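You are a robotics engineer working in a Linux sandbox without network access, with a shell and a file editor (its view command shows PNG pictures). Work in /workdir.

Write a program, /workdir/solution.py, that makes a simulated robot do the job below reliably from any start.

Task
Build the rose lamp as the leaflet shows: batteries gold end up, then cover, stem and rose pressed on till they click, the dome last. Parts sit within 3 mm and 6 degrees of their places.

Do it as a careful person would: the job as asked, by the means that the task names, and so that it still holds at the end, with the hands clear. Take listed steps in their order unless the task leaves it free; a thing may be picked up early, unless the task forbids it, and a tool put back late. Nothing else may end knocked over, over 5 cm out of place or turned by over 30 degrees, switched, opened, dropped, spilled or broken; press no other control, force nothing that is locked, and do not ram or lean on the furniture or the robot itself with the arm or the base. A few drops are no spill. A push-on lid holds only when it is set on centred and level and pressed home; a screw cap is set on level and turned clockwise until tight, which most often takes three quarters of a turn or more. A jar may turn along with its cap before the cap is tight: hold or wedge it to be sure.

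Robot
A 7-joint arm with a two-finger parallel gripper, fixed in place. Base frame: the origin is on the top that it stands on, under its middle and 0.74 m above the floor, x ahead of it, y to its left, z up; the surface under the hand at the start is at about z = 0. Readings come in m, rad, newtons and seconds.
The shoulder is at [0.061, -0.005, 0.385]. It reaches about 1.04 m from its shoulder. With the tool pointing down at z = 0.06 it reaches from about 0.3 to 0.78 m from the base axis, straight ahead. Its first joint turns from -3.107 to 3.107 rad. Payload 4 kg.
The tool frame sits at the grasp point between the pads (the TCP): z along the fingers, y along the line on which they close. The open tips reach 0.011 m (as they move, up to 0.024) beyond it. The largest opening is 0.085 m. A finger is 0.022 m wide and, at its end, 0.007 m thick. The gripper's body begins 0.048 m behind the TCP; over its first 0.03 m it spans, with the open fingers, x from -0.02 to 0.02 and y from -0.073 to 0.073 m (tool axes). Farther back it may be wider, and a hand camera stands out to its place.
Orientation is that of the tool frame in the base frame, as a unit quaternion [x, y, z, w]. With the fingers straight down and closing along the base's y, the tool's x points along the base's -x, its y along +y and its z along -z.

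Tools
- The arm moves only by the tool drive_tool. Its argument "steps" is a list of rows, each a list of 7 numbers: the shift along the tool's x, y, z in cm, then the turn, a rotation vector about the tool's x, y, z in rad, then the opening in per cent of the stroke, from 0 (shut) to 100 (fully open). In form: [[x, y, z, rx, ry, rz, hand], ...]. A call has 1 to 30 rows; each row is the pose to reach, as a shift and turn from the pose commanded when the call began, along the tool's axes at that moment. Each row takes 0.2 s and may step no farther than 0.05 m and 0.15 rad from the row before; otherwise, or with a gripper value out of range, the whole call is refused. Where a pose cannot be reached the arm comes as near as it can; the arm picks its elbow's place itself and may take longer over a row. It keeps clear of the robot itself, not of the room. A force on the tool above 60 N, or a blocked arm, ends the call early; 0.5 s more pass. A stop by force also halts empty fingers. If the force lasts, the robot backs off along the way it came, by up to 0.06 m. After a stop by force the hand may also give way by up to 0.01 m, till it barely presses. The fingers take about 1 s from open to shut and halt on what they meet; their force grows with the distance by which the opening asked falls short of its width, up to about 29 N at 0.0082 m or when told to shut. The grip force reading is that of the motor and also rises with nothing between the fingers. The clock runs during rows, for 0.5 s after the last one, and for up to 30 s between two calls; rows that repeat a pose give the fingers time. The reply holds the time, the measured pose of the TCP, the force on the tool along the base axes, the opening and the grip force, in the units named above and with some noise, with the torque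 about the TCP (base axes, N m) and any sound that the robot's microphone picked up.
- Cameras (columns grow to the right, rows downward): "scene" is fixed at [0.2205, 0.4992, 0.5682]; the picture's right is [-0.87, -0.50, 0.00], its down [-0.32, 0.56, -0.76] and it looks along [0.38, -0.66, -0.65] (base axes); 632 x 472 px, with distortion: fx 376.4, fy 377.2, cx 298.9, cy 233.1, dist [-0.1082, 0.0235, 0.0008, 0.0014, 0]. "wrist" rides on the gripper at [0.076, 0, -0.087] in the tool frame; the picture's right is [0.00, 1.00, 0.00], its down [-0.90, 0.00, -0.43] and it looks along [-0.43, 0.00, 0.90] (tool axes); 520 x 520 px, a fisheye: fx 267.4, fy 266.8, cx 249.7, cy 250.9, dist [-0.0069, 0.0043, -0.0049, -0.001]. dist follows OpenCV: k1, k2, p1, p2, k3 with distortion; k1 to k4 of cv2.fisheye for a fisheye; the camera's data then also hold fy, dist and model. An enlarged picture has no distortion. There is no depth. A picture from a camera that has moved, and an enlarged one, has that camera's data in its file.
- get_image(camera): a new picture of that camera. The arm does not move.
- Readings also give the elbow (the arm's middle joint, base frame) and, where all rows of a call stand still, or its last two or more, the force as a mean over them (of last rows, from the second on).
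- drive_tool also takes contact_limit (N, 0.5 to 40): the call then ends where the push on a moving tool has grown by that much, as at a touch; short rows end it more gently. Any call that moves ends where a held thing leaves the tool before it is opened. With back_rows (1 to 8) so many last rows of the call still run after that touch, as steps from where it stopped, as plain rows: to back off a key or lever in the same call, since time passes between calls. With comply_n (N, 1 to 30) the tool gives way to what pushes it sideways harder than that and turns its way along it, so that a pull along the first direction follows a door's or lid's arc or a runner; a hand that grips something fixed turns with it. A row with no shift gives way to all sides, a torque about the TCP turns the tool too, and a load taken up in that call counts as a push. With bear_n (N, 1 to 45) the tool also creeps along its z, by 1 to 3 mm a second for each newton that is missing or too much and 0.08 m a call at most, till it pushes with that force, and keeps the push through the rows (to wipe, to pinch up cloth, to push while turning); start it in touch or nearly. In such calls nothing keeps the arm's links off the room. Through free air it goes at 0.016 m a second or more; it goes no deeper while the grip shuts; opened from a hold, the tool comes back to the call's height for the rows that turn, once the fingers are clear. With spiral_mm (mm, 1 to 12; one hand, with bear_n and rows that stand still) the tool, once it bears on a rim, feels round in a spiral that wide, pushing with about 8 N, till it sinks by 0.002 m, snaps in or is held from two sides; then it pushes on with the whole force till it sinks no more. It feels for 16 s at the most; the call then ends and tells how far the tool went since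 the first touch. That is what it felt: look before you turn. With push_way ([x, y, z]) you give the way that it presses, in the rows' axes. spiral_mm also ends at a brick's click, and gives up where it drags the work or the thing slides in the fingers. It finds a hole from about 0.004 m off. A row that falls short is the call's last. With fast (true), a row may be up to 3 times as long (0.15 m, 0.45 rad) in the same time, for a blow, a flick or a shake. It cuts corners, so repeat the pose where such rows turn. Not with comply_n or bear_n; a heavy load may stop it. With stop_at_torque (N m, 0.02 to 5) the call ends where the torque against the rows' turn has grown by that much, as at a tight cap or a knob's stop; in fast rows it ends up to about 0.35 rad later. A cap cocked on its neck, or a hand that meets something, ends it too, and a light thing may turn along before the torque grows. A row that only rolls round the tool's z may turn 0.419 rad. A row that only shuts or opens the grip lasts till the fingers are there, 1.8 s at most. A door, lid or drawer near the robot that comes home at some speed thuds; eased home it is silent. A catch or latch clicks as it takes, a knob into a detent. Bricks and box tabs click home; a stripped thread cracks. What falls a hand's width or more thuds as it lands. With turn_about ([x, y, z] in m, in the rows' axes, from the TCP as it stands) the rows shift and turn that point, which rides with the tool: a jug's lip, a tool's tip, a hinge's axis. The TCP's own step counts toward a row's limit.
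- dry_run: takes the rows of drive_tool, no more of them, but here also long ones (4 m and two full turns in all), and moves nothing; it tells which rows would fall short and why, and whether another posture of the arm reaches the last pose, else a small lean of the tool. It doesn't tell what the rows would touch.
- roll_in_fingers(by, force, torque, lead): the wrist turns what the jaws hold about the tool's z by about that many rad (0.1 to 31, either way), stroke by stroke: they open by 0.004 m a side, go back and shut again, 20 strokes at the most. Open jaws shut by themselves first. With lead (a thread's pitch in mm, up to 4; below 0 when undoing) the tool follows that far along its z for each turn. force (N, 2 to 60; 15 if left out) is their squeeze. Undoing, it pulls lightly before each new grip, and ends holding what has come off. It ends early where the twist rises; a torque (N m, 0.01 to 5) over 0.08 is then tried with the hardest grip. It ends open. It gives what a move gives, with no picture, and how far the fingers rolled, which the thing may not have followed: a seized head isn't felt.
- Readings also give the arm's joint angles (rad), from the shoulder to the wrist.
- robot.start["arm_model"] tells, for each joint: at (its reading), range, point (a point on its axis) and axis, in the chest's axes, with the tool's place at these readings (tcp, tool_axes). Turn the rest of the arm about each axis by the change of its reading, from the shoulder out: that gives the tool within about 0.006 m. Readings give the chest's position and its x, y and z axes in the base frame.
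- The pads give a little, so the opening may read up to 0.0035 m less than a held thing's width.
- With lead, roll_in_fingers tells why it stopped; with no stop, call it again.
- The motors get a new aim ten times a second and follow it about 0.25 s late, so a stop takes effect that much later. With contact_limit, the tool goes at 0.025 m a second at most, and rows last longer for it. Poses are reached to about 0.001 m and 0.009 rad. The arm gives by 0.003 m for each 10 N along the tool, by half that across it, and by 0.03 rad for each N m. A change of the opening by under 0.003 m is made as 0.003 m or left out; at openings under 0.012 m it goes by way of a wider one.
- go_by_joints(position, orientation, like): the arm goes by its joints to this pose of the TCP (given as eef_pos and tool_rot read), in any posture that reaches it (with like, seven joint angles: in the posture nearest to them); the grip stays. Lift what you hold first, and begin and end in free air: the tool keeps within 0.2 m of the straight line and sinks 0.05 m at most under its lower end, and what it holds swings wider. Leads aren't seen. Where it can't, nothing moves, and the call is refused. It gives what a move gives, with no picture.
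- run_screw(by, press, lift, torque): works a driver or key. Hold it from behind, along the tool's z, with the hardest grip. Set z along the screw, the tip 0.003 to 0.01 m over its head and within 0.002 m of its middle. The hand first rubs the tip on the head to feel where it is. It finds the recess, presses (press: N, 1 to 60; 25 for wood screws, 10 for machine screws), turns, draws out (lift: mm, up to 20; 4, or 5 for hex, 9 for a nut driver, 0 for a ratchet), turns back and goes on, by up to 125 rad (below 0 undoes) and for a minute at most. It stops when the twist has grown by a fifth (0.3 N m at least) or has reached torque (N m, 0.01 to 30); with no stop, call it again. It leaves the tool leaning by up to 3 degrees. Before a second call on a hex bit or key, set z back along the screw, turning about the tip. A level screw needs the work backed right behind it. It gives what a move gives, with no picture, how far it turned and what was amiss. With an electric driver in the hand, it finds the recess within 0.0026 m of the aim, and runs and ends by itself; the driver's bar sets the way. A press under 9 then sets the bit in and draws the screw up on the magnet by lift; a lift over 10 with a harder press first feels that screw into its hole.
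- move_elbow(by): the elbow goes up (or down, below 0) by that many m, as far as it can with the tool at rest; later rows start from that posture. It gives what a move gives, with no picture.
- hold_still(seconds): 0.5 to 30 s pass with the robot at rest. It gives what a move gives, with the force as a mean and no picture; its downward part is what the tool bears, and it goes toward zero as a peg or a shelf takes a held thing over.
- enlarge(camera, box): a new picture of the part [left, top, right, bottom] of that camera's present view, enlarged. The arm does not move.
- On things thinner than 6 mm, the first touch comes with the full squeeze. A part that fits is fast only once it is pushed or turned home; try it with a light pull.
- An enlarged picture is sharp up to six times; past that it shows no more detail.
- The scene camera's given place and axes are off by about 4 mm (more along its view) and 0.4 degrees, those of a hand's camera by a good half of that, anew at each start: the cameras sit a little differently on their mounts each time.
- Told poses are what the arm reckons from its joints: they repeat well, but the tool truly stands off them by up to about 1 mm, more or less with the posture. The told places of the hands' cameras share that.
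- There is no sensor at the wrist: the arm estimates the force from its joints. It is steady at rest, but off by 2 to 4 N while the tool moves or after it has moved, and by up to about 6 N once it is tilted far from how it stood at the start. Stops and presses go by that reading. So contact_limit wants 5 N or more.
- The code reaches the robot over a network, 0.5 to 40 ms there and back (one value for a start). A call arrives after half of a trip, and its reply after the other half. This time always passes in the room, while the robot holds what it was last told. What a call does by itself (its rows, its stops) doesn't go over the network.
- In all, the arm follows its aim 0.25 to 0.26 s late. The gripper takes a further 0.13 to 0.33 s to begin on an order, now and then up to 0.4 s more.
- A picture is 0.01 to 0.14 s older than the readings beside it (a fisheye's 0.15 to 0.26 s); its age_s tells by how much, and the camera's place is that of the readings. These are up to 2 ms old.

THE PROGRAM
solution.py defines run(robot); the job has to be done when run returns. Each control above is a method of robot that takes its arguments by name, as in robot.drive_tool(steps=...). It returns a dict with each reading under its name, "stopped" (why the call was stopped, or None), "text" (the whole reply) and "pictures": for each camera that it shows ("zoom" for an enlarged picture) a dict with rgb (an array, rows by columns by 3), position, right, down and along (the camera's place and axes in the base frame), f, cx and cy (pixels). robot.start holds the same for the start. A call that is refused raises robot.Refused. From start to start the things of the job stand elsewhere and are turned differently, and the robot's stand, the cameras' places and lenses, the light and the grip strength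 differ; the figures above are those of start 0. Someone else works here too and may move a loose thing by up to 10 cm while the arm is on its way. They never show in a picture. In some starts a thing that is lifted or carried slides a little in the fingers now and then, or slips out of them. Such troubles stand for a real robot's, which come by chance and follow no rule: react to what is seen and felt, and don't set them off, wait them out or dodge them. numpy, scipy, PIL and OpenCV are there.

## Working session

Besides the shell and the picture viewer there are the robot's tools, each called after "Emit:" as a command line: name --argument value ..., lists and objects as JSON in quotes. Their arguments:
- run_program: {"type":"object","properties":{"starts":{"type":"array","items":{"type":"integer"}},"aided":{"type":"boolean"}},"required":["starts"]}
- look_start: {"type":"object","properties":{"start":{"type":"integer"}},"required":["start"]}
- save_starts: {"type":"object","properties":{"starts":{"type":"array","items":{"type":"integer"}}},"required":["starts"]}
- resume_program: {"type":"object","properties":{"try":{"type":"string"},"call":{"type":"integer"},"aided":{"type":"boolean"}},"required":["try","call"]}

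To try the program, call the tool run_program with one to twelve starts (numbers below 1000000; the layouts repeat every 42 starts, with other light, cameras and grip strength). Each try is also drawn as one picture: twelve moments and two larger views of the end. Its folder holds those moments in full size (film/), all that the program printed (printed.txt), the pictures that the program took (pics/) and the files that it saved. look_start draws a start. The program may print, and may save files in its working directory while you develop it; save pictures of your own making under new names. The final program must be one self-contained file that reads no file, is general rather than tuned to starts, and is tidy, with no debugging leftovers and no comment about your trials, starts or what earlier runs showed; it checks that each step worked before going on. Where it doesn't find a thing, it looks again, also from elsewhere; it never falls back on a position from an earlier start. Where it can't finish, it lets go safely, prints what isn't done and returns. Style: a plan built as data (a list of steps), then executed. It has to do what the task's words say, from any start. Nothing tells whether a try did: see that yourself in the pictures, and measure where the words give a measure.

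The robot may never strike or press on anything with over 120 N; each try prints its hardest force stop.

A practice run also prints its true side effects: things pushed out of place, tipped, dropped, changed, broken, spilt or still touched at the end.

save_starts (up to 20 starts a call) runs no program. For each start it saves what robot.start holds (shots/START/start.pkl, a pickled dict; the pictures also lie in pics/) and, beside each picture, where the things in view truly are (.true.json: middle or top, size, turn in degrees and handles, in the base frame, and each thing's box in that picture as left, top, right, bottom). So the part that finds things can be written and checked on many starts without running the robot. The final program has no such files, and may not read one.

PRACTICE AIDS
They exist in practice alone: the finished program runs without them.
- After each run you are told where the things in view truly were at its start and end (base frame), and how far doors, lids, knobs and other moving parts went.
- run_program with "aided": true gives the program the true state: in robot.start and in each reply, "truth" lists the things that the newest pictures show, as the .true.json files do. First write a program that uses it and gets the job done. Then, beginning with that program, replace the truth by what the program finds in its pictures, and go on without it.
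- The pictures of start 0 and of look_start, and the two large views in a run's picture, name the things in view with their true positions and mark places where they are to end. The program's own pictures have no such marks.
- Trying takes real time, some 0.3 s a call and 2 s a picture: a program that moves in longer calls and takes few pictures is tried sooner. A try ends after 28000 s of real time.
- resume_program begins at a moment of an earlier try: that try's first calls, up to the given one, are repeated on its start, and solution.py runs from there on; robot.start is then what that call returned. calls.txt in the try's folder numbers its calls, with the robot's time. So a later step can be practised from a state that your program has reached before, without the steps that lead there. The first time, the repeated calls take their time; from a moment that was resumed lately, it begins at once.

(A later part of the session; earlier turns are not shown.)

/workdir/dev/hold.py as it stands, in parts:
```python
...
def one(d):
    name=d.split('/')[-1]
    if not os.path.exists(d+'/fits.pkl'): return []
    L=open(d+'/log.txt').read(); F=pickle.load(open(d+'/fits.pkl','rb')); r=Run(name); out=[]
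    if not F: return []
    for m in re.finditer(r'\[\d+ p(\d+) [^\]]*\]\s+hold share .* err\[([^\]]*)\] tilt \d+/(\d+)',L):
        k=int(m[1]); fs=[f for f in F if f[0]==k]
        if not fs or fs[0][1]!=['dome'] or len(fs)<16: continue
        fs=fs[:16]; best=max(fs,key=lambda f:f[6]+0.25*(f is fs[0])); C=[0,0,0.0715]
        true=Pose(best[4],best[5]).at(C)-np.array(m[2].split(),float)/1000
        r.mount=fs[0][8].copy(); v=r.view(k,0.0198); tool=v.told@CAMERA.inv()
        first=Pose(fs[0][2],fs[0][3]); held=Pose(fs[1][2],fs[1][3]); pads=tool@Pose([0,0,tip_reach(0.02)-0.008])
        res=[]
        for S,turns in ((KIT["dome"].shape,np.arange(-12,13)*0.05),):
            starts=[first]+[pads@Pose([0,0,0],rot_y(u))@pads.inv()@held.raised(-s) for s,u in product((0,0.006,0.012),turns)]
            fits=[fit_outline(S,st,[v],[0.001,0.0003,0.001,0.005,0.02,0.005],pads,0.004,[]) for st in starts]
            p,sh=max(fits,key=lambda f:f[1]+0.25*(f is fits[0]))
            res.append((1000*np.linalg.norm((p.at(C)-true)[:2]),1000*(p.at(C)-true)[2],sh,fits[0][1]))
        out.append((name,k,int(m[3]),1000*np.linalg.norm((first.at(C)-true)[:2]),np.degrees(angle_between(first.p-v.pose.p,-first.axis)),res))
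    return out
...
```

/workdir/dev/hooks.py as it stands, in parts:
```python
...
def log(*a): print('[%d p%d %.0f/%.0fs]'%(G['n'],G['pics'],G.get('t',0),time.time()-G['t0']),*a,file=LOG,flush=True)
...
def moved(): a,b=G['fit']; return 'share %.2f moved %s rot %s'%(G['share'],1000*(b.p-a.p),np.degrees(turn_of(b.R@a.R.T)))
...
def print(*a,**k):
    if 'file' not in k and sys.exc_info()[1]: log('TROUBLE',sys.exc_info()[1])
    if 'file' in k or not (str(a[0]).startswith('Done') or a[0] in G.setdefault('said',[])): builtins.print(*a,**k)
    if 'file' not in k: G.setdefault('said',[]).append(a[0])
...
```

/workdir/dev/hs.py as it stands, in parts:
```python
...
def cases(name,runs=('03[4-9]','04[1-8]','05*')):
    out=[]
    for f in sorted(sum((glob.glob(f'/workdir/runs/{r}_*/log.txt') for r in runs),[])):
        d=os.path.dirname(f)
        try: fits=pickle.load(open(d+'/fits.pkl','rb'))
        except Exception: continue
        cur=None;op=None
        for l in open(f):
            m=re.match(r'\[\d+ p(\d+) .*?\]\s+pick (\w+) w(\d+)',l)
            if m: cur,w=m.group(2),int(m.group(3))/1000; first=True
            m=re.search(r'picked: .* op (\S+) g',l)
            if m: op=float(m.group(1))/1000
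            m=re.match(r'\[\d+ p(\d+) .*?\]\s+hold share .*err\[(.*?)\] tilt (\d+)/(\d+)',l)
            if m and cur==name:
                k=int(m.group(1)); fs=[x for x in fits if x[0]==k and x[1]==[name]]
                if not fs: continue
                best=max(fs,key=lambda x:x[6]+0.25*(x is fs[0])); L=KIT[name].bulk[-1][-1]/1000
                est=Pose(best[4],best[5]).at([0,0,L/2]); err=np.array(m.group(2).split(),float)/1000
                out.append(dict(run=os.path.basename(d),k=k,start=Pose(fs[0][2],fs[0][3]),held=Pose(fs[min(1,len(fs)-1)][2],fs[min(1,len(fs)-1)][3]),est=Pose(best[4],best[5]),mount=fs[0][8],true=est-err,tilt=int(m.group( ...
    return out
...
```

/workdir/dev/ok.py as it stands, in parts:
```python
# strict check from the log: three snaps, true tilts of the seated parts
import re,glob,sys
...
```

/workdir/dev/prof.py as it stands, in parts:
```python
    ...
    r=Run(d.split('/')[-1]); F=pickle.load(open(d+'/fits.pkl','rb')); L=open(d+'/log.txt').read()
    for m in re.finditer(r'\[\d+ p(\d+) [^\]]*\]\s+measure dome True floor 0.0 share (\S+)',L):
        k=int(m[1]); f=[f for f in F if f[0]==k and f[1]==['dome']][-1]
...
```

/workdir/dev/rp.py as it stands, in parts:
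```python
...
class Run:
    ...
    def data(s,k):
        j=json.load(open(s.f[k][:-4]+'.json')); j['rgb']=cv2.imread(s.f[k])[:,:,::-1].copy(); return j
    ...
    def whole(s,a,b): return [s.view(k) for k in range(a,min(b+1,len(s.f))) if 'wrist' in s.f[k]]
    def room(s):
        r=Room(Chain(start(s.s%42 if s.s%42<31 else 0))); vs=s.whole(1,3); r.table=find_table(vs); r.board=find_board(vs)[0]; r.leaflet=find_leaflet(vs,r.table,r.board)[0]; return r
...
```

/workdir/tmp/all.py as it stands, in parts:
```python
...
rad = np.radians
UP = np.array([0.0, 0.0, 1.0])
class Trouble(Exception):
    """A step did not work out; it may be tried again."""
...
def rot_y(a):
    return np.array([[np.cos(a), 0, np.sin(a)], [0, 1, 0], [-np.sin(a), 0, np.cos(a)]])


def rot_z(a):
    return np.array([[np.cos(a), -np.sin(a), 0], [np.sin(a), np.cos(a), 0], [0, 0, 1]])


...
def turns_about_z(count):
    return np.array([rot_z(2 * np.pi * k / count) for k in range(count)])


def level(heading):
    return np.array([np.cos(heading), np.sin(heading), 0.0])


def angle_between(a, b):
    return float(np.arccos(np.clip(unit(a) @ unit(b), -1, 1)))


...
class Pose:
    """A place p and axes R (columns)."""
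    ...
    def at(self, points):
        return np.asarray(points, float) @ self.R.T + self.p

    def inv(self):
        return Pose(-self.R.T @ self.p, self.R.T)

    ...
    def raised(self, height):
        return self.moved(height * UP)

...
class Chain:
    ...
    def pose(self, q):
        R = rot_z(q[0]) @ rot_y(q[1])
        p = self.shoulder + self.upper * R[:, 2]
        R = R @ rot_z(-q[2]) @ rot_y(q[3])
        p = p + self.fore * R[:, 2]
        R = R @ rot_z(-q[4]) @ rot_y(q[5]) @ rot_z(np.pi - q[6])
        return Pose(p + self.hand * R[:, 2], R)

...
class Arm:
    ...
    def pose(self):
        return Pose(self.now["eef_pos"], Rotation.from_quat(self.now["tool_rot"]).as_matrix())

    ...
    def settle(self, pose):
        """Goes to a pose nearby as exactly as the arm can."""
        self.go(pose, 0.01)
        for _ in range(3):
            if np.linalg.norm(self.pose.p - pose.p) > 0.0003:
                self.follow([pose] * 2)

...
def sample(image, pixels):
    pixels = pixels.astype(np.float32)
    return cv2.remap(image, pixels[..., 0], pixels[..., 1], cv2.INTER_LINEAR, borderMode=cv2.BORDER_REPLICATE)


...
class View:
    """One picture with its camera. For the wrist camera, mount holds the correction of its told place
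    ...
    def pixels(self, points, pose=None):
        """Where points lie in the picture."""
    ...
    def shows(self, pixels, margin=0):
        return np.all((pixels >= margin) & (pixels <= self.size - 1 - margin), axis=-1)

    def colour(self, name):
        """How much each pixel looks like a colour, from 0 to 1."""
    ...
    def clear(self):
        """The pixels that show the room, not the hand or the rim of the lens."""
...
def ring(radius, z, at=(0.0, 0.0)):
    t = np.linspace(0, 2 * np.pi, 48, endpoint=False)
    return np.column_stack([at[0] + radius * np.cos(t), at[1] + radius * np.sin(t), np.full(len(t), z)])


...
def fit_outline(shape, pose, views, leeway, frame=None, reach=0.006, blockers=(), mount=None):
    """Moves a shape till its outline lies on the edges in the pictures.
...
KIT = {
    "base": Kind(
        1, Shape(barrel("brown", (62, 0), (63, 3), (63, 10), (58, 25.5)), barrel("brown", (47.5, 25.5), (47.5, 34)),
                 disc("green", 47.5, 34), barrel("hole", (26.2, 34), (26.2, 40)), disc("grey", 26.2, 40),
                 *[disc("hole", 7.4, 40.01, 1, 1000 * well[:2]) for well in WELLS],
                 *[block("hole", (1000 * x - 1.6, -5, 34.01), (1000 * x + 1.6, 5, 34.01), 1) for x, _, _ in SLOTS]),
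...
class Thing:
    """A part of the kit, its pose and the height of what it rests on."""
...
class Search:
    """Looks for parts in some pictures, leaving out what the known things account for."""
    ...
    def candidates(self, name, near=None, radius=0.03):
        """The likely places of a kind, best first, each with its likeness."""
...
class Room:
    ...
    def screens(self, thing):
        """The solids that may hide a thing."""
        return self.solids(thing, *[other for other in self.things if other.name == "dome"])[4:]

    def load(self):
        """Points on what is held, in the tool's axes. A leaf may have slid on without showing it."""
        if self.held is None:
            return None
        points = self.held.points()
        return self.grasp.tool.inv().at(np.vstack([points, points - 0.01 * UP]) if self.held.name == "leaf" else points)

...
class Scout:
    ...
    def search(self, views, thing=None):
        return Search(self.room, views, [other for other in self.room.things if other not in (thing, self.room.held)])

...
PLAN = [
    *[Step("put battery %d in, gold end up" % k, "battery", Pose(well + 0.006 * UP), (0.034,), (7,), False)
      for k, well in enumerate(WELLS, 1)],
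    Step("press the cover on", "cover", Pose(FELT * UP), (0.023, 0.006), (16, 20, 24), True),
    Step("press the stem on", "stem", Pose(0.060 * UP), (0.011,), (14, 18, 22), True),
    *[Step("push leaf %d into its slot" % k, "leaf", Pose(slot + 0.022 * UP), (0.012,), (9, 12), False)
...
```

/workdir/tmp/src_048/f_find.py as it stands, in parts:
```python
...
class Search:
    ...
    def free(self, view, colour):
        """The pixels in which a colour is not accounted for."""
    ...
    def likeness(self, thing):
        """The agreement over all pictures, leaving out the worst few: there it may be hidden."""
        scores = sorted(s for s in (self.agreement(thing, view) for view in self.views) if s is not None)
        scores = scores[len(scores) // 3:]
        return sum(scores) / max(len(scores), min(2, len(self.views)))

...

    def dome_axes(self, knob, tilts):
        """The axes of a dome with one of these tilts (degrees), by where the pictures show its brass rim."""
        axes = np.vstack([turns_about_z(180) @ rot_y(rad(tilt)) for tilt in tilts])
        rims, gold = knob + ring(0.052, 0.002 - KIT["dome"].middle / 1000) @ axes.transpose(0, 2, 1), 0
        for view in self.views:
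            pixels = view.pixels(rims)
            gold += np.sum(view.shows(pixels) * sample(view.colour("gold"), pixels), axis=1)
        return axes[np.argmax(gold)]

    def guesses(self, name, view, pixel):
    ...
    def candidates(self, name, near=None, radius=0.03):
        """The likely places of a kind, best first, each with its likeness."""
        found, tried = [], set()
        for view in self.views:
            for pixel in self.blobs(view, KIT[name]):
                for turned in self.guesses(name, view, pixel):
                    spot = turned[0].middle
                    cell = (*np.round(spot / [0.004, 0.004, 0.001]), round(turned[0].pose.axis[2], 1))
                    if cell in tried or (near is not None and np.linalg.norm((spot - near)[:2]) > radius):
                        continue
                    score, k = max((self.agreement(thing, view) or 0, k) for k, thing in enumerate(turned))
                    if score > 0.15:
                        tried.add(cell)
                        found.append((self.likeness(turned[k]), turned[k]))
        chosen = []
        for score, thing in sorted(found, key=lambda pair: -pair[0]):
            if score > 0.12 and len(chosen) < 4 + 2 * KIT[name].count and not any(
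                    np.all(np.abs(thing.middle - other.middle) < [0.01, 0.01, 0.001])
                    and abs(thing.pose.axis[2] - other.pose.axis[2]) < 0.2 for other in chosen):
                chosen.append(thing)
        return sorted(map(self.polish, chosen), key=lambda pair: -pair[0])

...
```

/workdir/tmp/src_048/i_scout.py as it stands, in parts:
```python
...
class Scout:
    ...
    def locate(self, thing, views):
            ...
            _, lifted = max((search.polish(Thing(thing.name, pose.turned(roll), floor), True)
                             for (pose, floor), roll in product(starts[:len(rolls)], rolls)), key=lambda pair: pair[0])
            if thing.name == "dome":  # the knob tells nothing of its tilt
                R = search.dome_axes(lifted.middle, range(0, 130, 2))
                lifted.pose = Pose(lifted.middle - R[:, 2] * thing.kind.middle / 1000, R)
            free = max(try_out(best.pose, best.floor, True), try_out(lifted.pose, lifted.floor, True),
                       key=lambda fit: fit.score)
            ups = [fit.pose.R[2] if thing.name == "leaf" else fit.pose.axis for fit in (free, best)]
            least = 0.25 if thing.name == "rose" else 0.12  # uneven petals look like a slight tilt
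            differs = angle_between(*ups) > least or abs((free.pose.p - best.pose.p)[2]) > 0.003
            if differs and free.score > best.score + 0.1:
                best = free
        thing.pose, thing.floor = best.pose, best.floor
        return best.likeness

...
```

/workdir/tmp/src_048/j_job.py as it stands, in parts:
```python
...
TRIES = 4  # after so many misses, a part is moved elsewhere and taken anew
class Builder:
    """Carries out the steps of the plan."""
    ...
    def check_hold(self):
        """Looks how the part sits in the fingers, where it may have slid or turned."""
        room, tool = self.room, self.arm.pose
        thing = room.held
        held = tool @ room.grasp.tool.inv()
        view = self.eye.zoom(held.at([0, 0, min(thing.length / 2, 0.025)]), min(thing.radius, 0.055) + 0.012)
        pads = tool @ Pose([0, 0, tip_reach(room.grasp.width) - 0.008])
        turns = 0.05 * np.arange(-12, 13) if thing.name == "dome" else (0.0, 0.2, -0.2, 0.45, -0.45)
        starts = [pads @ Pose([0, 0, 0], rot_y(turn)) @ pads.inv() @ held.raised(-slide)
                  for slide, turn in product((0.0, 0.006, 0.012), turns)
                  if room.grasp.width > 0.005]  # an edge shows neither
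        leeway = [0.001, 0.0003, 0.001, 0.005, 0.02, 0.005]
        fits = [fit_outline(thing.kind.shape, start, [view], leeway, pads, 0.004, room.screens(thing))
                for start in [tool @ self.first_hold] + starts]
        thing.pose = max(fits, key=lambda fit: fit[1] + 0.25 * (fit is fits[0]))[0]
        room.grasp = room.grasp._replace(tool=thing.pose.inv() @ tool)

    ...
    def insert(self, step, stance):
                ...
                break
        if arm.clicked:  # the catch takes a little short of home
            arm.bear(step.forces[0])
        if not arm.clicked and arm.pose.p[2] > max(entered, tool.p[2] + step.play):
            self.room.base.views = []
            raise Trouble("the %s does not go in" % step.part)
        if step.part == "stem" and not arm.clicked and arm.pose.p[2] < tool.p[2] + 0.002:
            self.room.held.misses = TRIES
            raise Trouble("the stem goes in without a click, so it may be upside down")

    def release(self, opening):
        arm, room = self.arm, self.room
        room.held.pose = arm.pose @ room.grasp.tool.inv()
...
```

View /workdir/tmp/a.png

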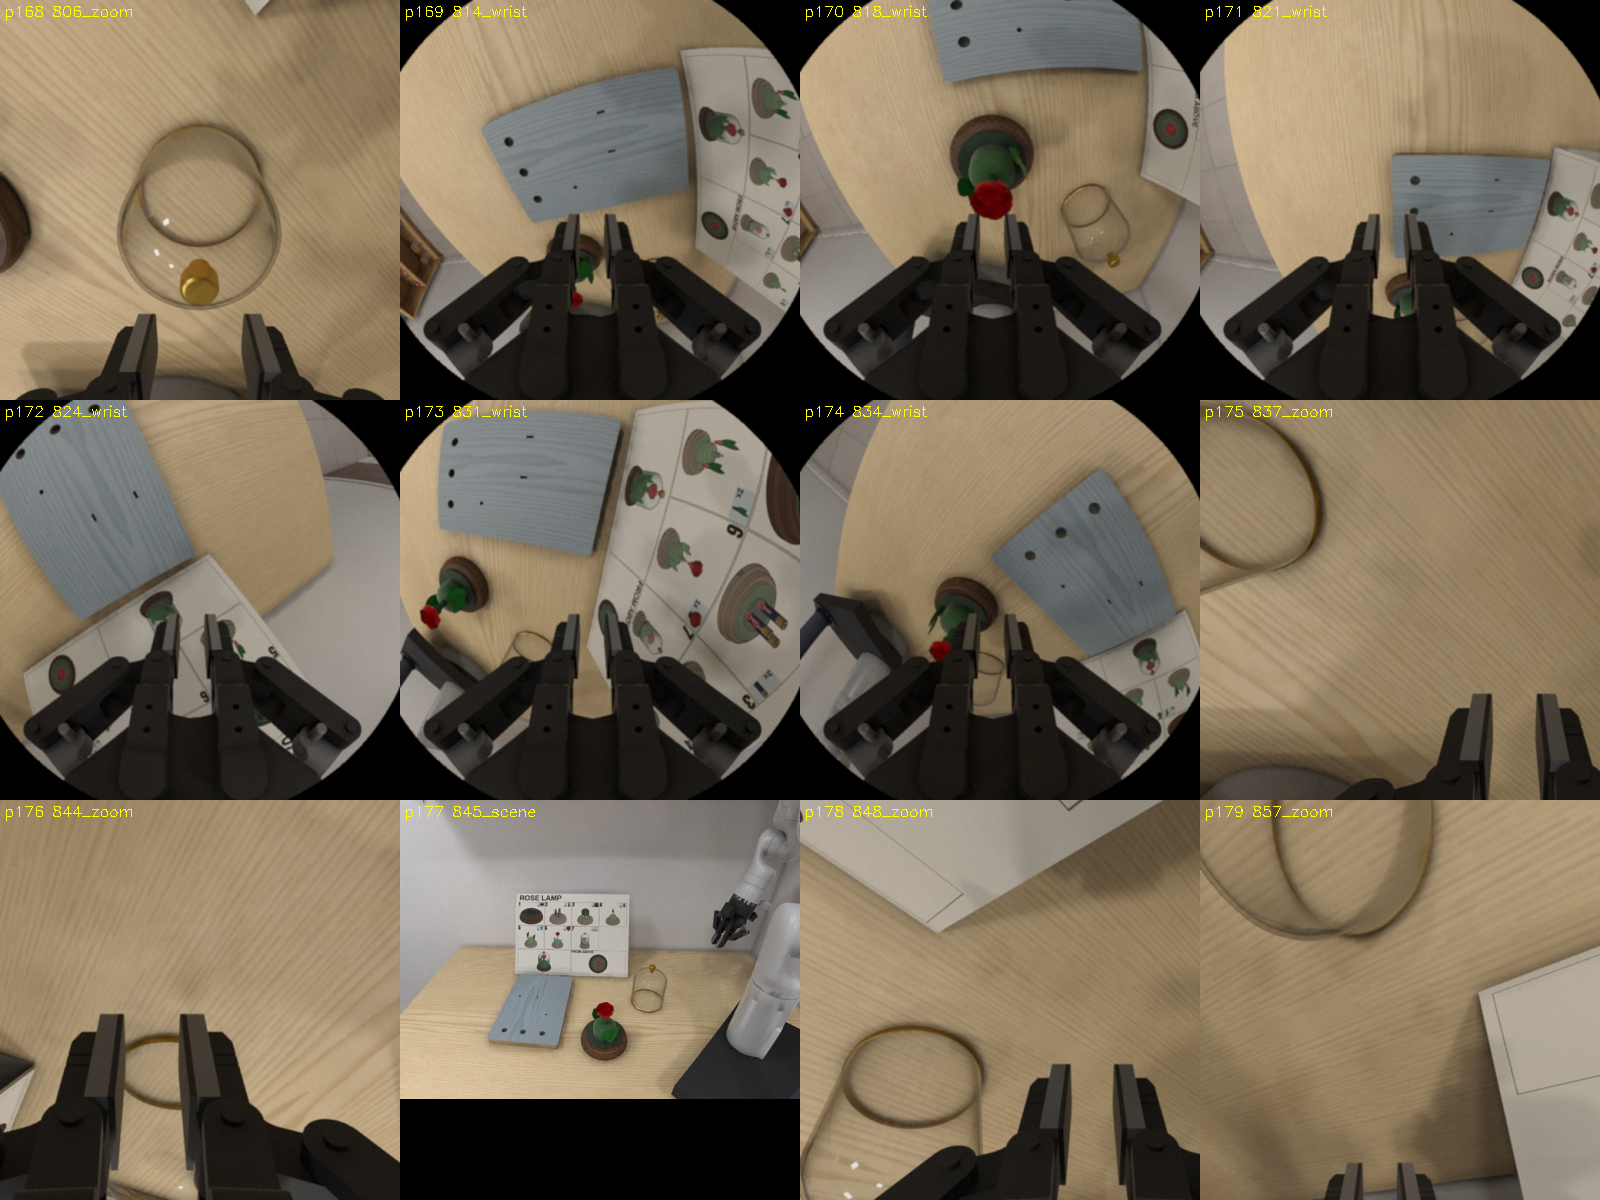

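```bash
cd /workdir/dev && sed -n 1,75p ../src/g_room.py; cat > t_rim.py <<'E'
from rp import *
np.set_printoptions(precision=0,suppress=True)
def rim(search,th):
    pts=th.pose.at(ring(0.052,0.002)); out=[]
    for v in search.views:
        px=v.pixels(pts); ok=v.shows(px)&(sample(v.clear().astype(np.float32),px[None])[0]>0.5)
        g=sample(cv2.dilate(v.colour('gold'),np.ones((3,3))),px[None])[0]
        out.append('%d:%.2f'%(ok.sum(),(g*ok).sum()/max(1,ok.sum())))
    return out
r=Run('049_start337'); room=r.room()
base=Thing('base',Pose([.342,.184,0],rot_z(rad(-21)))); room.things=[base]
for st in PLAN[:-1]:
    t=Thing(st.part,base.pose@st.seat); t.seat=st.seat; room.things.append(t)
for views in (r.whole(169,174),[View(r.data(177))]):
    s=Search(room,views,room.things)
    for sc,th in s.candidates('dome'): print('%.2f'%sc,1000*th.centre,np.degrees(angle_between(th.pose.axis,UP)).round(),th.floor,rim(s,th))
    print()
E
python3 t_rim.py
```

```text
# ---------------------------------------------------------------- the room and the ways through it

# The table stands in a corner of the room, under a shelf. In the leaflet's axes:
CORNER = np.array([0.75, 0.18])
SHELF = np.array([0.0, -0.02, 0.7])  # its lower front edge


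class Room:
    """What is known to stand where."""

    def __init__(self, chain):
        self.chain = chain
        self.board = self.leaflet = self.table = None
        self.things = []
        self.held = self.grasp = None
        self.slots = []  # the poses on the board in which leaves have stood
        self.dead_ends = []  # places that the wrist did not get to
        self.drags = []  # the shifts by which parts were drawn along

    @property
    def base(self):
        return next((thing for thing in self.things if thing.name == "base"), None)

    @property
    def covered(self):
        return any(thing.name == "cover" for thing in self.fitted())

    def loose(self, name):
        return [thing for thing in self.things if thing.name == name and thing.seat is None]

    def fitted(self):
        return [thing for thing in self.things if thing.seat is not None]

    def missing(self, name):
        return KIT[name].count - sum(thing.name == name for thing in self.things)

    def set_base(self, pose):
        self.base.pose = pose
        for thing in self.fitted():
            thing.pose = pose @ thing.seat

    def fixtures(self):
        """The table; the robot's plate, mast and trunk; the board; the leaflet, the walls and the shelf."""
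        trunk = Pose(self.chain.shoulder * [1, 1, 0])
        solids = [solid(ORIGIN, (-3, -3, -1), (3, 3, 0)), solid(ORIGIN, (-0.1, -0.14, 0), (0.13, 0.23, 0.11)),
                  solid(Pose([-0.05, 0.17, 0]), (-0.04, -0.04, 0), (0.04, 0.04, 2), True),
                  solid(trunk, (-0.07, -0.07, 0), (0.07, 0.07, 0.45), True),
                  solid(self.board, -BOARD, BOARD + BOARD_TOP * UP)]
        if self.leaflet:
            slope = self.leaflet @ Pose([0, 0, 0], spin([rad(55), 0, 0]))
            shelf = np.vstack([solid(self.leaflet @ Pose(SHELF, spin([turn, 0, 0])), (-3, 0, -3), (3, 3, 3))
                               for turn in rad([0, 45, 90])])[[0, 1, 4, 7]]
            solids += [solid(slope, (-0.235, -0.01, -0.3), (0.235, 0.335, 0.004)),
                       solid(self.leaflet, (CORNER[0], -3, -1), (3, 3, 2)),
                       solid(self.leaflet, (-3, CORNER[1], -1), (3, 3, 2)), shelf]
        return solids

    def solids(self, *without):
        standing = [thing for thing in self.things if thing not in (self.held, *without)]
        return self.fixtures() + [s for thing in standing for s in thing.solids()]

    def screens(self, thing):
        """The solids that may hide a thing."""
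        return self.solids(thing, *[other for other in self.things if other.name == "dome"])[4:]

    def load(self):
        """Points on what is held, in the tool's axes. A leaf may have slid on without showing it."""
        if self.held is None:
            return None
        points = self.held.points()
        return self.grasp.tool.inv().at(np.vstack([points, points - 0.01 * UP]) if self.held.name == "leaf" else points)

    def from_base(self, spot):
0.41 [355. -24.  72.] 0.0 0.0 ['0:0.00', '48:0.31', '0:0.00', '0:0.00', '8:0.83', '18:0.43']
0.31 [354. -15.  53.] 121.0 0.0 ['0:0.00', '27:0.16', '0:0.00', '0:0.00', '0:0.00', '0:0.00']
0.29 [ 244. -184.   52.] 90.0 0.0 ['0:0.00', '0:0.00', '0:0.00', '0:0.00', '0:0.00', '0:0.00']
0.25 [ 241. -255.   53.] 121.0 0.0 ['0:0.00', '0:0.00', '0:0.00', '0:0.00', '0:0.00', '0:0.00']
0.24 [413.  98.  52.] 90.0 0.0 ['41:0.05', '48:0.03', '0:0.00', '0:0.00', '48:0.02', '10:0.14']
0.17 [ 40. 528.  52.] 90.0 0.0 ['8:0.00', '35:0.03', '0:0.00', '0:0.00', '0:0.00', '21:0.00']

0.92 [ 434. -122.   53.] 121.0 0.0 ['48:0.10']
0.76 [357. -32.  72.] 0.0 0.0 ['48:0.38']
0.71 [372. -90.  52.] 90.0 0.0 ['48:0.01']
```

```bash
cd /workdir && python3 - <<'E'
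def sub(f,a,b):
    s=open(f).read(); assert s.count(a)==1,(f,a,s.count(a)); open(f,'w').write(s.replace(a,b))
sub('src/f_find.py','''    def dome_axes(self, knob, tilts):
        """The axes of a dome with one of these tilts (degrees), by where the pictures show its brass rim."""
        axes = np.vstack([turns_about_z(180) @ rot_y(rad(tilt)) for tilt in tilts])
        rims, gold = knob + ring(0.052, 0.002 - KIT["dome"].middle / 1000) @ axes.transpose(0, 2, 1), 0
        for view in self.views:
            pixels = view.pixels(rims)
            gold += np.sum(view.shows(pixels) * sample(view.colour("gold"), pixels), axis=1)
        return axes[np.argmax(gold)]
''','''    def rim_gold(self, knob, axes):
        """How much of a dome's brass rim the pictures show, for each of some ways to turn it about its knob."""
        rims, gold = knob + ring(0.052, 0.002 - KIT["dome"].middle / 1000) @ axes.transpose(0, 2, 1), 0
        for view in self.views:
            pixels, near = view.pixels(rims), cv2.dilate(view.colour("gold"), np.ones((3, 3)))
            gold += np.mean(view.shows(pixels) * sample(near, pixels), axis=1)
        return gold

    def dome_axes(self, knob, tilts):
        """The likeliest axes of a dome with one of these tilts (degrees)."""
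        axes = np.vstack([turns_about_z(180) @ rot_y(rad(tilt)) for tilt in tilts])
        return axes[np.argmax(self.rim_gold(knob, axes))]
''')
sub('src/f_find.py','''        """The likely places of a kind, best first, each with its likeness."""
        found, tried = [], set()
''','''        """The likely places of a kind, best first, each with its likeness."""
        def rank(pair):  # seen from one side only, a dome's knob suits every way that the dome may rest
            score, thing = pair
            return -score - (2 * self.rim_gold(thing.middle, thing.pose.R[None])[0] if name == "dome" else 0)

        found, tried = [], set()
''')
sub('src/f_find.py','return sorted(map(self.polish, chosen), key=lambda pair: -pair[0])','return sorted(map(self.polish, chosen), key=rank)')
sub('src/i_scout.py','''            least = 0.25 if thing.name == "rose" else 0.12  # uneven petals look like a slight tilt
            differs = angle_between(*ups) > least or abs((free.pose.p - best.pose.p)[2]) > 0.003
''','''            tilt, lift = (0.25, 0.006) if thing.name == "rose" else (0.12, 0.003)  # uneven petals feign some of both
            differs = angle_between(*ups) > tilt or abs((free.pose.p - best.pose.p)[2]) > lift
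''')
E
cd dev; cat > t_rim2.py <<'E'
from rp import *
from multiprocessing import Pool
cv2.setNumThreads(1)
np.set_printoptions(precision=0,suppress=True)
jobs=[]
for f in sorted(glob.glob('/workdir/runs/0[34]*/log.txt')):
    if int(f.split('/')[-2][:3])<34: continue
    L=open(f).read().split('\n'); dome=False
    for i,l in enumerate(L):
        if 'STEP' in l: dome='dome' in l
        m=re.match(r'\[\d+ p(\d+) .*found (\d+) (\[.*\]) missing (\[.*\])',l)
        if m and dome and ('dome' in m.group(3) or 'dome' in m.group(4)):
            nxt=[x for x in L[i:] if re.search(r'found \d+ \[.*dome\[',x)]
            ms=[x for x in L[max(0,i-1):] if 'measure dome True' in x]
            if nxt and ms: jobs.append((f.split('/')[-2],int(m.group(1)),int(m.group(2)),re.search(r'dome\[(.*?)\]',nxt[0]).group(1),re.search(r'tilt \d+/(\d+)',ms[0]).group(1)))
def work(j):
    name,k,n,pos,tilt=j
    try:
        r=Run(name); room=r.room(); fits=pickle.load(open(r.d+'/fits.pkl','rb'))
        b=[x for x in fits if x[1]==['base'] and x[0]<=k][-1]; r.mount=b[8]
        base=Thing('base',Pose(b[4],b[5])); room.things=[base]
        for st in (PLAN[:-1] if int(name[:3]) not in(42,43,44) else PLAN[3:4]):
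            t=Thing(st.part,base.pose@st.seat); t.seat=st.seat; room.things.append(t)
        views=r.whole(0,k)[-n:] if n>1 else [View(r.data([i for i in range(k+1) if 'scene' in r.f[i]][-1]))]
        c=[p for p in Search(room,views,room.things).candidates('dome') if p[0]>0.28]
        d=lambda p:'%.2f %s t%.0f'%(p[0],np.round(np.linalg.norm(1000*p[1].centre-np.array(pos.split(),float))),np.degrees(angle_between(p[1].pose.axis,UP)))
        return name,k,n,'true tilt',tilt,'old',d(max(c,key=lambda p:p[0])) if c else None,'new',d(c[0]) if c else None
    except Exception as e: return name,k,repr(e)
with Pool(2) as P:
    for x in P.imap(work,jobs): print(*x,flush=True)
E
OMP_NUM_THREADS=1 OPENBLAS_NUM_THREADS=1 python3 t_rim2.py; python3 t_rim.py | cut -c1-40
```

```text
036_start171 186 4 true tilt 0 old 0.47 179.0 t121 new 0.33 2.0 t0
037_start176 193 6 true tilt 5 old 0.73 3.0 t0 new 0.73 3.0 t0
037_start178 186 6 true tilt 10 old 0.66 1.0 t0 new 0.36 64.0 t0
042_start3 11 7 true tilt 0 old 0.75 1.0 t0 new 0.75 1.0 t0
042_start3 26 7 true tilt 0 old 0.85 1.0 t0 new 0.85 1.0 t0
042_start40 13 7 true tilt 0 old 0.58 9.0 t0 new 0.58 9.0 t0
042_start40 22 6 true tilt 0 old 0.84 1.0 t0 new 0.84 1.0 t0
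042_start41 15 7 true tilt 0 old 0.39 128.0 t90 new 0.35 7.0 t0
042_start41 29 7 true tilt 90 old 0.65 42.0 t121 new 0.65 42.0 t121
042_start41 32 1 true tilt 90 old 0.42 266.0 t121 new 0.42 266.0 t121
042_start41 41 14 true tilt 90 old 0.45 40.0 t121 new 0.45 40.0 t121
042_start8 11 7 true tilt 0 old 0.69 1.0 t0 new 0.69 1.0 t0
042_start8 23 7 true tilt 90 old 0.76 0.0 t90 new 0.76 0.0 t90
043_start12 15 7 true tilt 0 old 0.42 614.0 t121 new 0.41 7.0 t0
043_start12 29 7 true tilt 121 old 0.81 3.0 t121 new 0.81 3.0 t121
043_start17 11 7 true tilt 0 old 0.67 4.0 t0 new 0.67 4.0 t0
043_start17 23 7 true tilt 90 old 0.75 4.0 t90 new 0.75 4.0 t90
043_start22 17 7 true tilt 0 old 0.42 70.0 t0 new 0.42 70.0 t0
043_start22 20 1 true tilt 0 old 0.83 228.0 t90 new 0.64 6.0 t0
043_start22 30 16 true tilt 0 old 0.83 1.0 t0 new 0.42 70.0 t0
043_start22 44 7 true tilt 90 old 0.38 677.0 t121 new 0.34 634.0 t121
043_start22 49 1 true tilt 90 old 0.75 11.0 t121 new 0.73 50.0 t90
043_start25 19 7 true tilt 0 old 0.40 255.0 t90 new 0.37 8.0 t0
043_start25 26 1 true tilt 0 old 0.88 136.0 t121 new 0.74 3.0 t0
043_start25 35 16 true tilt 0 old 0.85 1.0 t0 new 0.85 1.0 t0
043_start25 48 6 true tilt 90 old 0.83 1.0 t90 new 0.83 1.0 t90
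043_start29 11 7 true tilt 0 old 0.71 4.0 t0 new 0.71 4.0 t0
043_start29 23 7 true tilt 90 old 0.81 3.0 t90 new 0.81 3.0 t90
043_start3 11 7 true tilt 0 old 0.77 4.0 t0 new 0.77 4.0 t0
043_start3 23 7 true tilt 90 old 0.78 4.0 t90 new 0.78 4.0 t90
043_start33 15 7 true tilt 0 old 0.38 540.0 t121 new 0.38 540.0 t121
043_start33 20 1 true tilt 0 old 0.94 89.0 t121 new 0.94 89.0 t121
043_start33 32 7 true tilt 90 old 0.71 1.0 t90 new 0.71 1.0 t90
043_start36 13 7 true tilt 0 old 0.44 597.0 t121 new 0.39 7.0 t0
043_start36 25 7 true tilt 90 old 0.85 2.0 t90 new 0.85 2.0 t90
043_start40 15 7 true tilt 0 old 0.63 5.0 t0 new 0.63 5.0 t0
043_start40 30 6 true tilt 90 old 0.54 480.0 t121 new 0.40 4.0 t90
043_start40 69 6 true tilt 0 old 0.46 72.0 t121 new 0.43 2.0 t0
043_start40 80 6 true tilt 13 old 0.88 1.0 t0 new 0.88 1.0 t0
043_start40 88 6 true tilt 13 old 0.85 1.0 t0 new 0.85 1.0 t0
043_start40 96 6 true tilt 13 old 0.83 1.0 t0 new 0.33 21.0 t90
043_start40 104 6 true tilt 13 old 0.84 1.0 t0 new 0.84 1.0 t0
043_start40 119 6 true tilt 13 old 0.80 1.0 t0 new 0.80 1.0 t0
043_start40 127 6 true tilt 13 old 0.84 1.0 t0 new 0.84 1.0 t0
043_start41 15 7 true tilt 0 old 0.39 132.0 t90 new 0.34 7.0 t0
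043_start41 18 1 true tilt 0 old 0.85 213.0 t90 new 0.74 12.0 t0
043_start41 25 14 true tilt 0 old 0.77 1.0 t0 new 0.77 1.0 t0
043_start41 39 7 true tilt 90 old 0.73 1.0 t90 new 0.73 1.0 t90
043_start41 55 8 true tilt 121 old 0.78 4.0 t121 new 0.78 4.0 t121
043_start41 60 1 true tilt 121 old 0.84 13.0 t121 new 0.84 13.0 t121
043_start8 11 7 true tilt 0 old 0.69 2.0 t0 new 0.69 2.0 t0
043_start8 23 7 true tilt 90 old 0.76 4.0 t90 new 0.76 4.0 t90
043_start85 11 7 true tilt 0 old 0.67 4.0 t0 new 0.67 4.0 t0
043_start85 29 7 true tilt 121 old 0.77 16.0 t121 new 0.77 16.0 t121
043_start85 46 7 true tilt 121 old 0.71 3.0 t121 new 0.71 3.0 t121
044_start19 19 7 true tilt 0 old 0.42 476.0 t121 new 0.42 476.0 t121
044_start19 24 1 true tilt 0 old 0.88 119.0 t121 new 0.74 5.0 t0
044_start19 32 15 true tilt 0 old 0.78 1.0 t0 new 0.78 1.0 t0
044_start19 44 7 true tilt 121 old 0.82 2.0 t121 new 0.82 2.0 t121
044_start27 11 7 true tilt 0 old 0.67 7.0 t0 new 0.67 7.0 t0
044_start27 25 7 true tilt 90 old 0.77 2.0 t90 new 0.77 2.0 t90
044_start34 13 7 true tilt 0 old 0.80 5.0 t0 new 0.80 5.0 t0
044_start34 23 7 true tilt 90 old 0.48 241.0 t121 new 0.48 241.0 t121
044_start34 26 1 true tilt 90 old 0.72 6.0 t90 new 0.72 6.0 t90
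044_start40 13 7 true tilt 0 old 0.67 4.0 t0 new 0.67 4.0 t0
044_start40 26 6 true tilt 90 old 0.78 0.0 t90 new 0.78 0.0 t90
044_start5 11 7 true tilt 0 old 0.80 4.0 t0 new 0.80 4.0 t0
044_start5 29 7 true tilt 90 old 0.73 3.0 t90 new 0.73 3.0 t90
044_start5 43 7 true tilt 90 old 0.71 0.0 t90 new 0.71 0.0 t90
044_start85 11 7 true tilt 0 old 0.68 3.0 t0 new 0.68 3.0 t0
044_start85 25 7 true tilt 90 old 0.78 2.0 t90 new 0.78 2.0 t90
0.41 [355. -24.  72.] 0.0 0.0 ['0:0.00',
0.16 [ 55. 611.  53.] 121.0 0.0 ['21:0.3
0.31 [354. -15.  53.] 121.0 0.0 ['0:0.00
0.25 [396.  92.  52.] 90.0 0.0 ['42:0.05
0.29 [ 244. -184.   52.] 90.0 0.0 ['0:0.
0.24 [ 242. -256.   53.] 121.0 0.0 ['0:0

0.76 [357. -32.  72.] 0.0 0.0 ['48:0.38'
0.69 [ 392. -141.   53.] 121.0 0.0 ['48:
0.71 [372. -90.  52.] 90.0 0.0 ['48:0.01
```

```bash
cd /workdir/dev && python3 - <<'E'
s=open('t_rim2.py').read()
a=s.index("        c=[p for p"); b=s.index("    except")
s=s[:a]+"""        S=Search(room,views,room.things)
        return name,k,n,tilt,[(sc,float(S.rim_gold(th.middle,th.pose.R[None])[0]),float(np.linalg.norm(1000*th.centre-np.array(pos.split(),float))),float(np.degrees(angle_between(th.pose.axis,UP)))) for sc,th in S.candidates('dome')]
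"""+s[b:s.index('with Pool')]+"with Pool(2) as P: pickle.dump(P.map(work,jobs,1),open('/workdir/tmp/rim.pkl','wb'))\n"
open('t_rim3.py','w').write(s)
E
OMP_NUM_THREADS=1 OPENBLAS_NUM_THREADS=1 python3 t_rim3.py; cat > t_rim4.py <<'E'
import pickle,numpy as np
R=[r for r in pickle.load(open('/workdir/tmp/rim.pkl','rb')) if len(r)==5]
R.append(('337',177,1,'0',[(0.92,0.10,110,121),(0.76,0.38,5,0),(0.71,0.01,60,90)]))
def ev(label,f,show=False):
    bad=[]
    for name,k,n,tilt,cs in R:
        c=[x for x in cs if x[0]>0.28]
        if c and min(x[2] for x in c)<20:
            b=max(c,key=lambda x:f(*x,n))
            if b[2]>20: bad.append((name,k,n,tilt,np.round(b,2),np.round(min(c,key=lambda x:x[2]),2)))
    print(label,len(bad))
    if show: [print('   ',*b) for b in bad]
np.set_printoptions(suppress=True)
ev('old',lambda s,r,d,t,n:s)
for w in (0.5,1,2):
    ev(f'add {w}',lambda s,r,d,t,n:s+w*r)
    ev(f'mul {w}',lambda s,r,d,t,n:s*(1+w*r))
    for cap in (0.2,0.3,0.4): ev(f'cap {w} {cap}',lambda s,r,d,t,n:s+w*min(r,cap))
for u in (0.1,0.15,0.2,0.25,0.3): ev(f'upright {u}',lambda s,r,d,t,n:s+u*(t<10),u==0.25)
for u in (0.1,0.15,0.2,0.25): ev(f'upright {u} + cap',lambda s,r,d,t,n:s+u*(t<10)+min(r,0.3),u==0.15)
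E
python3 t_rim4.py
```

```text
old 15
add 0.5 9
mul 0.5 9
cap 0.5 0.2 13
cap 0.5 0.3 9
cap 0.5 0.4 8
add 1 5
mul 1 6
cap 1 0.2 9
cap 1 0.3 3
cap 1 0.4 3
add 2 6
mul 2 5
cap 2 0.2 3
cap 2 0.3 4
cap 2 0.4 5
upright 0.1 9
upright 0.15 5
upright 0.2 4
upright 0.25 5
    042_start41 41 14 90 [  0.45   3.86  40.23 121.  ] [ 0.35  1.9   4.46 90.  ]
    043_start22 49 1 90 [  0.52   0.   206.14   0.  ] [  0.75   0.15  11.33 121.  ]
    043_start33 20 1 0 [  0.94   0.09  89.04 121.  ] [0.69 0.13 2.97 0.  ]
    043_start40 30 6 90 [  0.54   0.11 479.82 121.  ] [ 0.4   1.75  3.61 90.  ]
    044_start34 26 1 90 [ 0.55  0.1  74.57  0.  ] [ 0.72  0.7   5.84 90.  ]
upright 0.3 5
upright 0.1 + cap 3
upright 0.15 + cap 3
    042_start41 41 14 90 [  0.45   3.86  40.23 121.  ] [ 0.35  1.9   4.46 90.  ]
    043_start22 49 1 90 [ 0.73  0.24 49.7  90.  ] [  0.75   0.15  11.33 121.  ]
    043_start33 20 1 0 [  0.94   0.09  89.04 121.  ] [0.69 0.13 2.97 0.  ]
upright 0.2 + cap 3
upright 0.25 + cap 2
```

```bash
cd /workdir && python3 - <<'E'
def sub(f,a,b):
    s=open(f).read(); assert s.count(a)==1,(f,a,s.count(a)); open(f,'w').write(s.replace(a,b))
sub('src/f_find.py','''(2 * self.rim_gold(thing.middle, thing.pose.R[None])[0] if name == "dome" else 0)''','''(min(self.rim_gold(thing.middle, thing.pose.R[None])[0], 0.35) if name == "dome" else 0)''')
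sub('src/j_job.py','''        starts = [pads @ Pose([0, 0, 0], rot_y(turn)) @ pads.inv() @ held.raised(-slide)
                  for slide, turn in product((0.0, 0.006, 0.012), turns)
                  if room.grasp.width > 0.005]  # an edge shows neither
        leeway = [0.001, 0.0003, 0.001, 0.005, 0.02, 0.005]
        fits = [fit_outline(thing.kind.shape, start, [view], leeway, pads, 0.004, room.screens(thing))
                for start in [tool @ self.first_hold] + starts]
        thing.pose = max(fits, key=lambda fit: fit[1] + 0.25 * (fit is fits[0]))[0]
''','''        changes = [*product((0.0, 0.006, 0.012), turns)] if room.grasp.width > 0.005 else []  # an edge shows neither
        if thing.name == "rose":  # it tapers, so it may also ride up
            changes.append((-0.004, 0.0))
        starts = [pads @ Pose([0, 0, 0], rot_y(turn)) @ pads.inv() @ held.raised(-slide) for slide, turn in changes]
        doubts = [0.25 if turn else 0.15 for _, turn in changes]
        leeway = [0.001, 0.0003, 0.001, 0.005, 0.02, 0.005]
        poses, shares = zip(*[fit_outline(thing.kind.shape, start, [view], leeway, pads, 0.004, room.screens(thing))
                              for start in [tool @ self.first_hold] + starts])
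        thing.pose = poses[np.argmax(np.subtract(shares, [0.0] + doubts))]
''')
sub('src/j_job.py','''            raise Trouble("the stem goes in without a click, so it may be upside down")
''','''            raise Trouble("the stem goes in without a click, so it may be upside down")
        if step.part == "rose" and not arm.clicked and self.room.held.misses < TRIES:
            raise Trouble("the rose has not clicked, so it might fall if it were let go")
''')
E
cd dev; sed -i 's/^SL=.*/SL=(0.0,0.006,0.012); TU=(0.0,0.1,-0.1,0.2,-0.2)/; s/i%4==0/i%3==0/' hs4.py; export OMP_NUM_THREADS=1 OPENBLAS_NUM_THREADS=1; python3 hs4.py dome; python3 hs5.py dome | cut -c1-150
```

```text
dome 233 now h [ 0.9  3.4 31. ] z [0.6 5.2 9.1] bad 56
dome 233 slide 0.25 h [ 0.9  3.4 31. ] z [0.6 5.2 9.1] bad 56
dome 233 slide 0.2 h [ 0.9  3.4 31. ] z [0.5 5.  9.1] bad 52
dome 233 slide 0.15 h [ 0.9  3.4 65.3] z [0.4 3.  9.1] bad 41
      ('036_148', 161, 'first', array([0.5, 5.6, 0.4]), '0.21 0.21')
      ('036_168', 147, (0.012, 0.0), array([1.1, 6. , 0.3]), '0.27 0.45')
      ('036_173', 222, 'first', array([1.2, 8.9, 0.7]), '0.22 0.22')
      ('036_175', 259, 'first', array([2.5, 5.2, 0.8]), '0.31 0.31')
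      ('036_185', 149, 'first', array([1.3, 6.2, 0.2]), '0.27 0.27')
      ('037_176', 197, 'first', array([2.7, 0.9, 2.1]), '0.20 0.20')
      ('037_176', 199, 'first', array([3.3, 2.4, 1.5]), '0.18 0.18')
      ('037_176', 201, 'first', array([3.5, 1.5, 2.3]), '0.17 0.17')
      ('037_178', 157, (0.006, 0.1), array([3.1, 4. , 0.3]), '0.09 0.36')
      ('037_178', 161, 'first', array([7.8, 1.3, 6.4]), '0.09 0.09')
      ('037_178', 190, 'first', array([4.7, 5.1, 3.5]), '0.14 0.14')
      ('037_178', 192, 'first', array([3.8, 6.1, 2.8]), '0.19 0.19')
      ('037_178', 194, 'first', array([3.7, 3. , 2.5]), '0.15 0.15')
      ('037_178', 196, 'first', array([3.5, 1.4, 2.8]), '0.17 0.17')
      ('037_178', 198, 'first', array([3.9, 2.7, 2.6]), '0.09 0.09')
      ('037_180', 165, 'first', array([8.4, 5.7, 5.7]), '0.11 0.11')
      ('037_180', 167, 'first', array([8.6, 4.2, 6. ]), '0.11 0.11')
      ('037_180', 169, 'first', array([7.9, 4.6, 5.5]), '0.12 0.12')
      ('037_181', 189, 'first', array([5.2, 1.4, 3.2]), '0.15 0.15')
      ('037_181', 191, 'first', array([4.9, 1.4, 3.6]), '0.15 0.15')
      ('038_177', 154, (0.0, 0.0), array([0.9, 7.9, 0.1]), '0.26 0.45')
      ('038_177', 171, 'first', array([0.8, 6. , 0.6]), '0.22 0.22')
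      ('038_179', 151, 'first', array([0.7, 4.7, 0.6]), '0.24 0.24')
      ('038_183', 149, 'first', array([1. , 4.3, 0.7]), '0.24 0.24')
      ('038_184', 148, (0.0, 0.0), array([2.4, 6.8, 0.9]), '0.32 0.53')
      ('038_184', 150, (0.0, 0.0), array([2.4, 7.2, 0.9]), '0.32 0.52')
      ('038_189', 154, 'first', array([1.2, 5.9, 0.5]), '0.21 0.21')
      ('042_41', 45, 'first', array([30.7,  5. , 28.6]), '0.20 0.20')
      ('042_41', 57, 'first', array([9.9, 3.7, 8.9]), '0.20 0.20')
      ('042_41', 71, 'first', array([4.9, 0.1, 7.2]), '0.11 0.11')
      ('042_41', 73, 'first', array([6.7, 0.3, 5.6]), '0.17 0.17')
      ('042_8', 27, 'first', array([22.5,  2.5, 19.9]), '0.14 0.14')
      ('043_22', 53, 'first', array([11.4,  1.7, 11.7]), '0.01 0.01')
      ('043_25', 65, 'first', array([4.9, 2.9, 1.3]), '0.29 0.29')
      ('043_40', 44, (0.0, 0.2), array([2.7, 0. , 0.3]), '0.01 0.32')
      ('043_8', 27, 'first', array([31. ,  9.1, 28. ]), '0.21 0.21')
      ('044_19', 48, 'first', array([4.1, 4.6, 0.3]), '0.19 0.19')
      ('044_34', 30, 'first', array([10.8,  1.1, 10.6]), '0.03 0.03')
      ('044_5', 47, 'first', array([7. , 1.8, 4.4]), '0.08 0.08')
      ('044_85', 29, (0.006, 0.0), array([65.3,  0. ,  7.2]), '0.12 0.28')
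      ('046_309', 145, 'first', array([0.2, 3.2, 1. ]), '0.22 0.22')
dome 233 slide 0.12 h [ 0.8  3.4 65.3] z [0.4 1.7 9.1] bad 35
```

```bash
cd /workdir && sed -i 's/  # it tapers, so it may also ride up/  # it may also ride up between the pads/' src/j_job.py && cat > dev/rosefault.py <<'E'
# fault injection: the first attempt with the rose aims 6.5 mm beside the peg and takes the seat for 4.5 mm higher
_hover=Builder.hover
def hover(s,step,tool,gate):
    tool=_hover(s,step,tool,gate)
    if step.part=='rose' and not G.get('faulted'):
        G['faulted']=True; log('FAULT')
        tool=tool.moved(0.0065*level(7*s.arm.now['t'])+0.0045*UP); s.arm.settle(tool.raised(gate+0.003))
    return tool
Builder.hover=hover
E
python3 - <<'E'
s=open('/workdir/dev/hooks.py').read()
open('/workdir/dev/hooks.py','w').write(s)
E
./build.sh dev/hooks.py dev/rosefault.py && awk 'length>120' src/*.py
```

```text
(no output)
```

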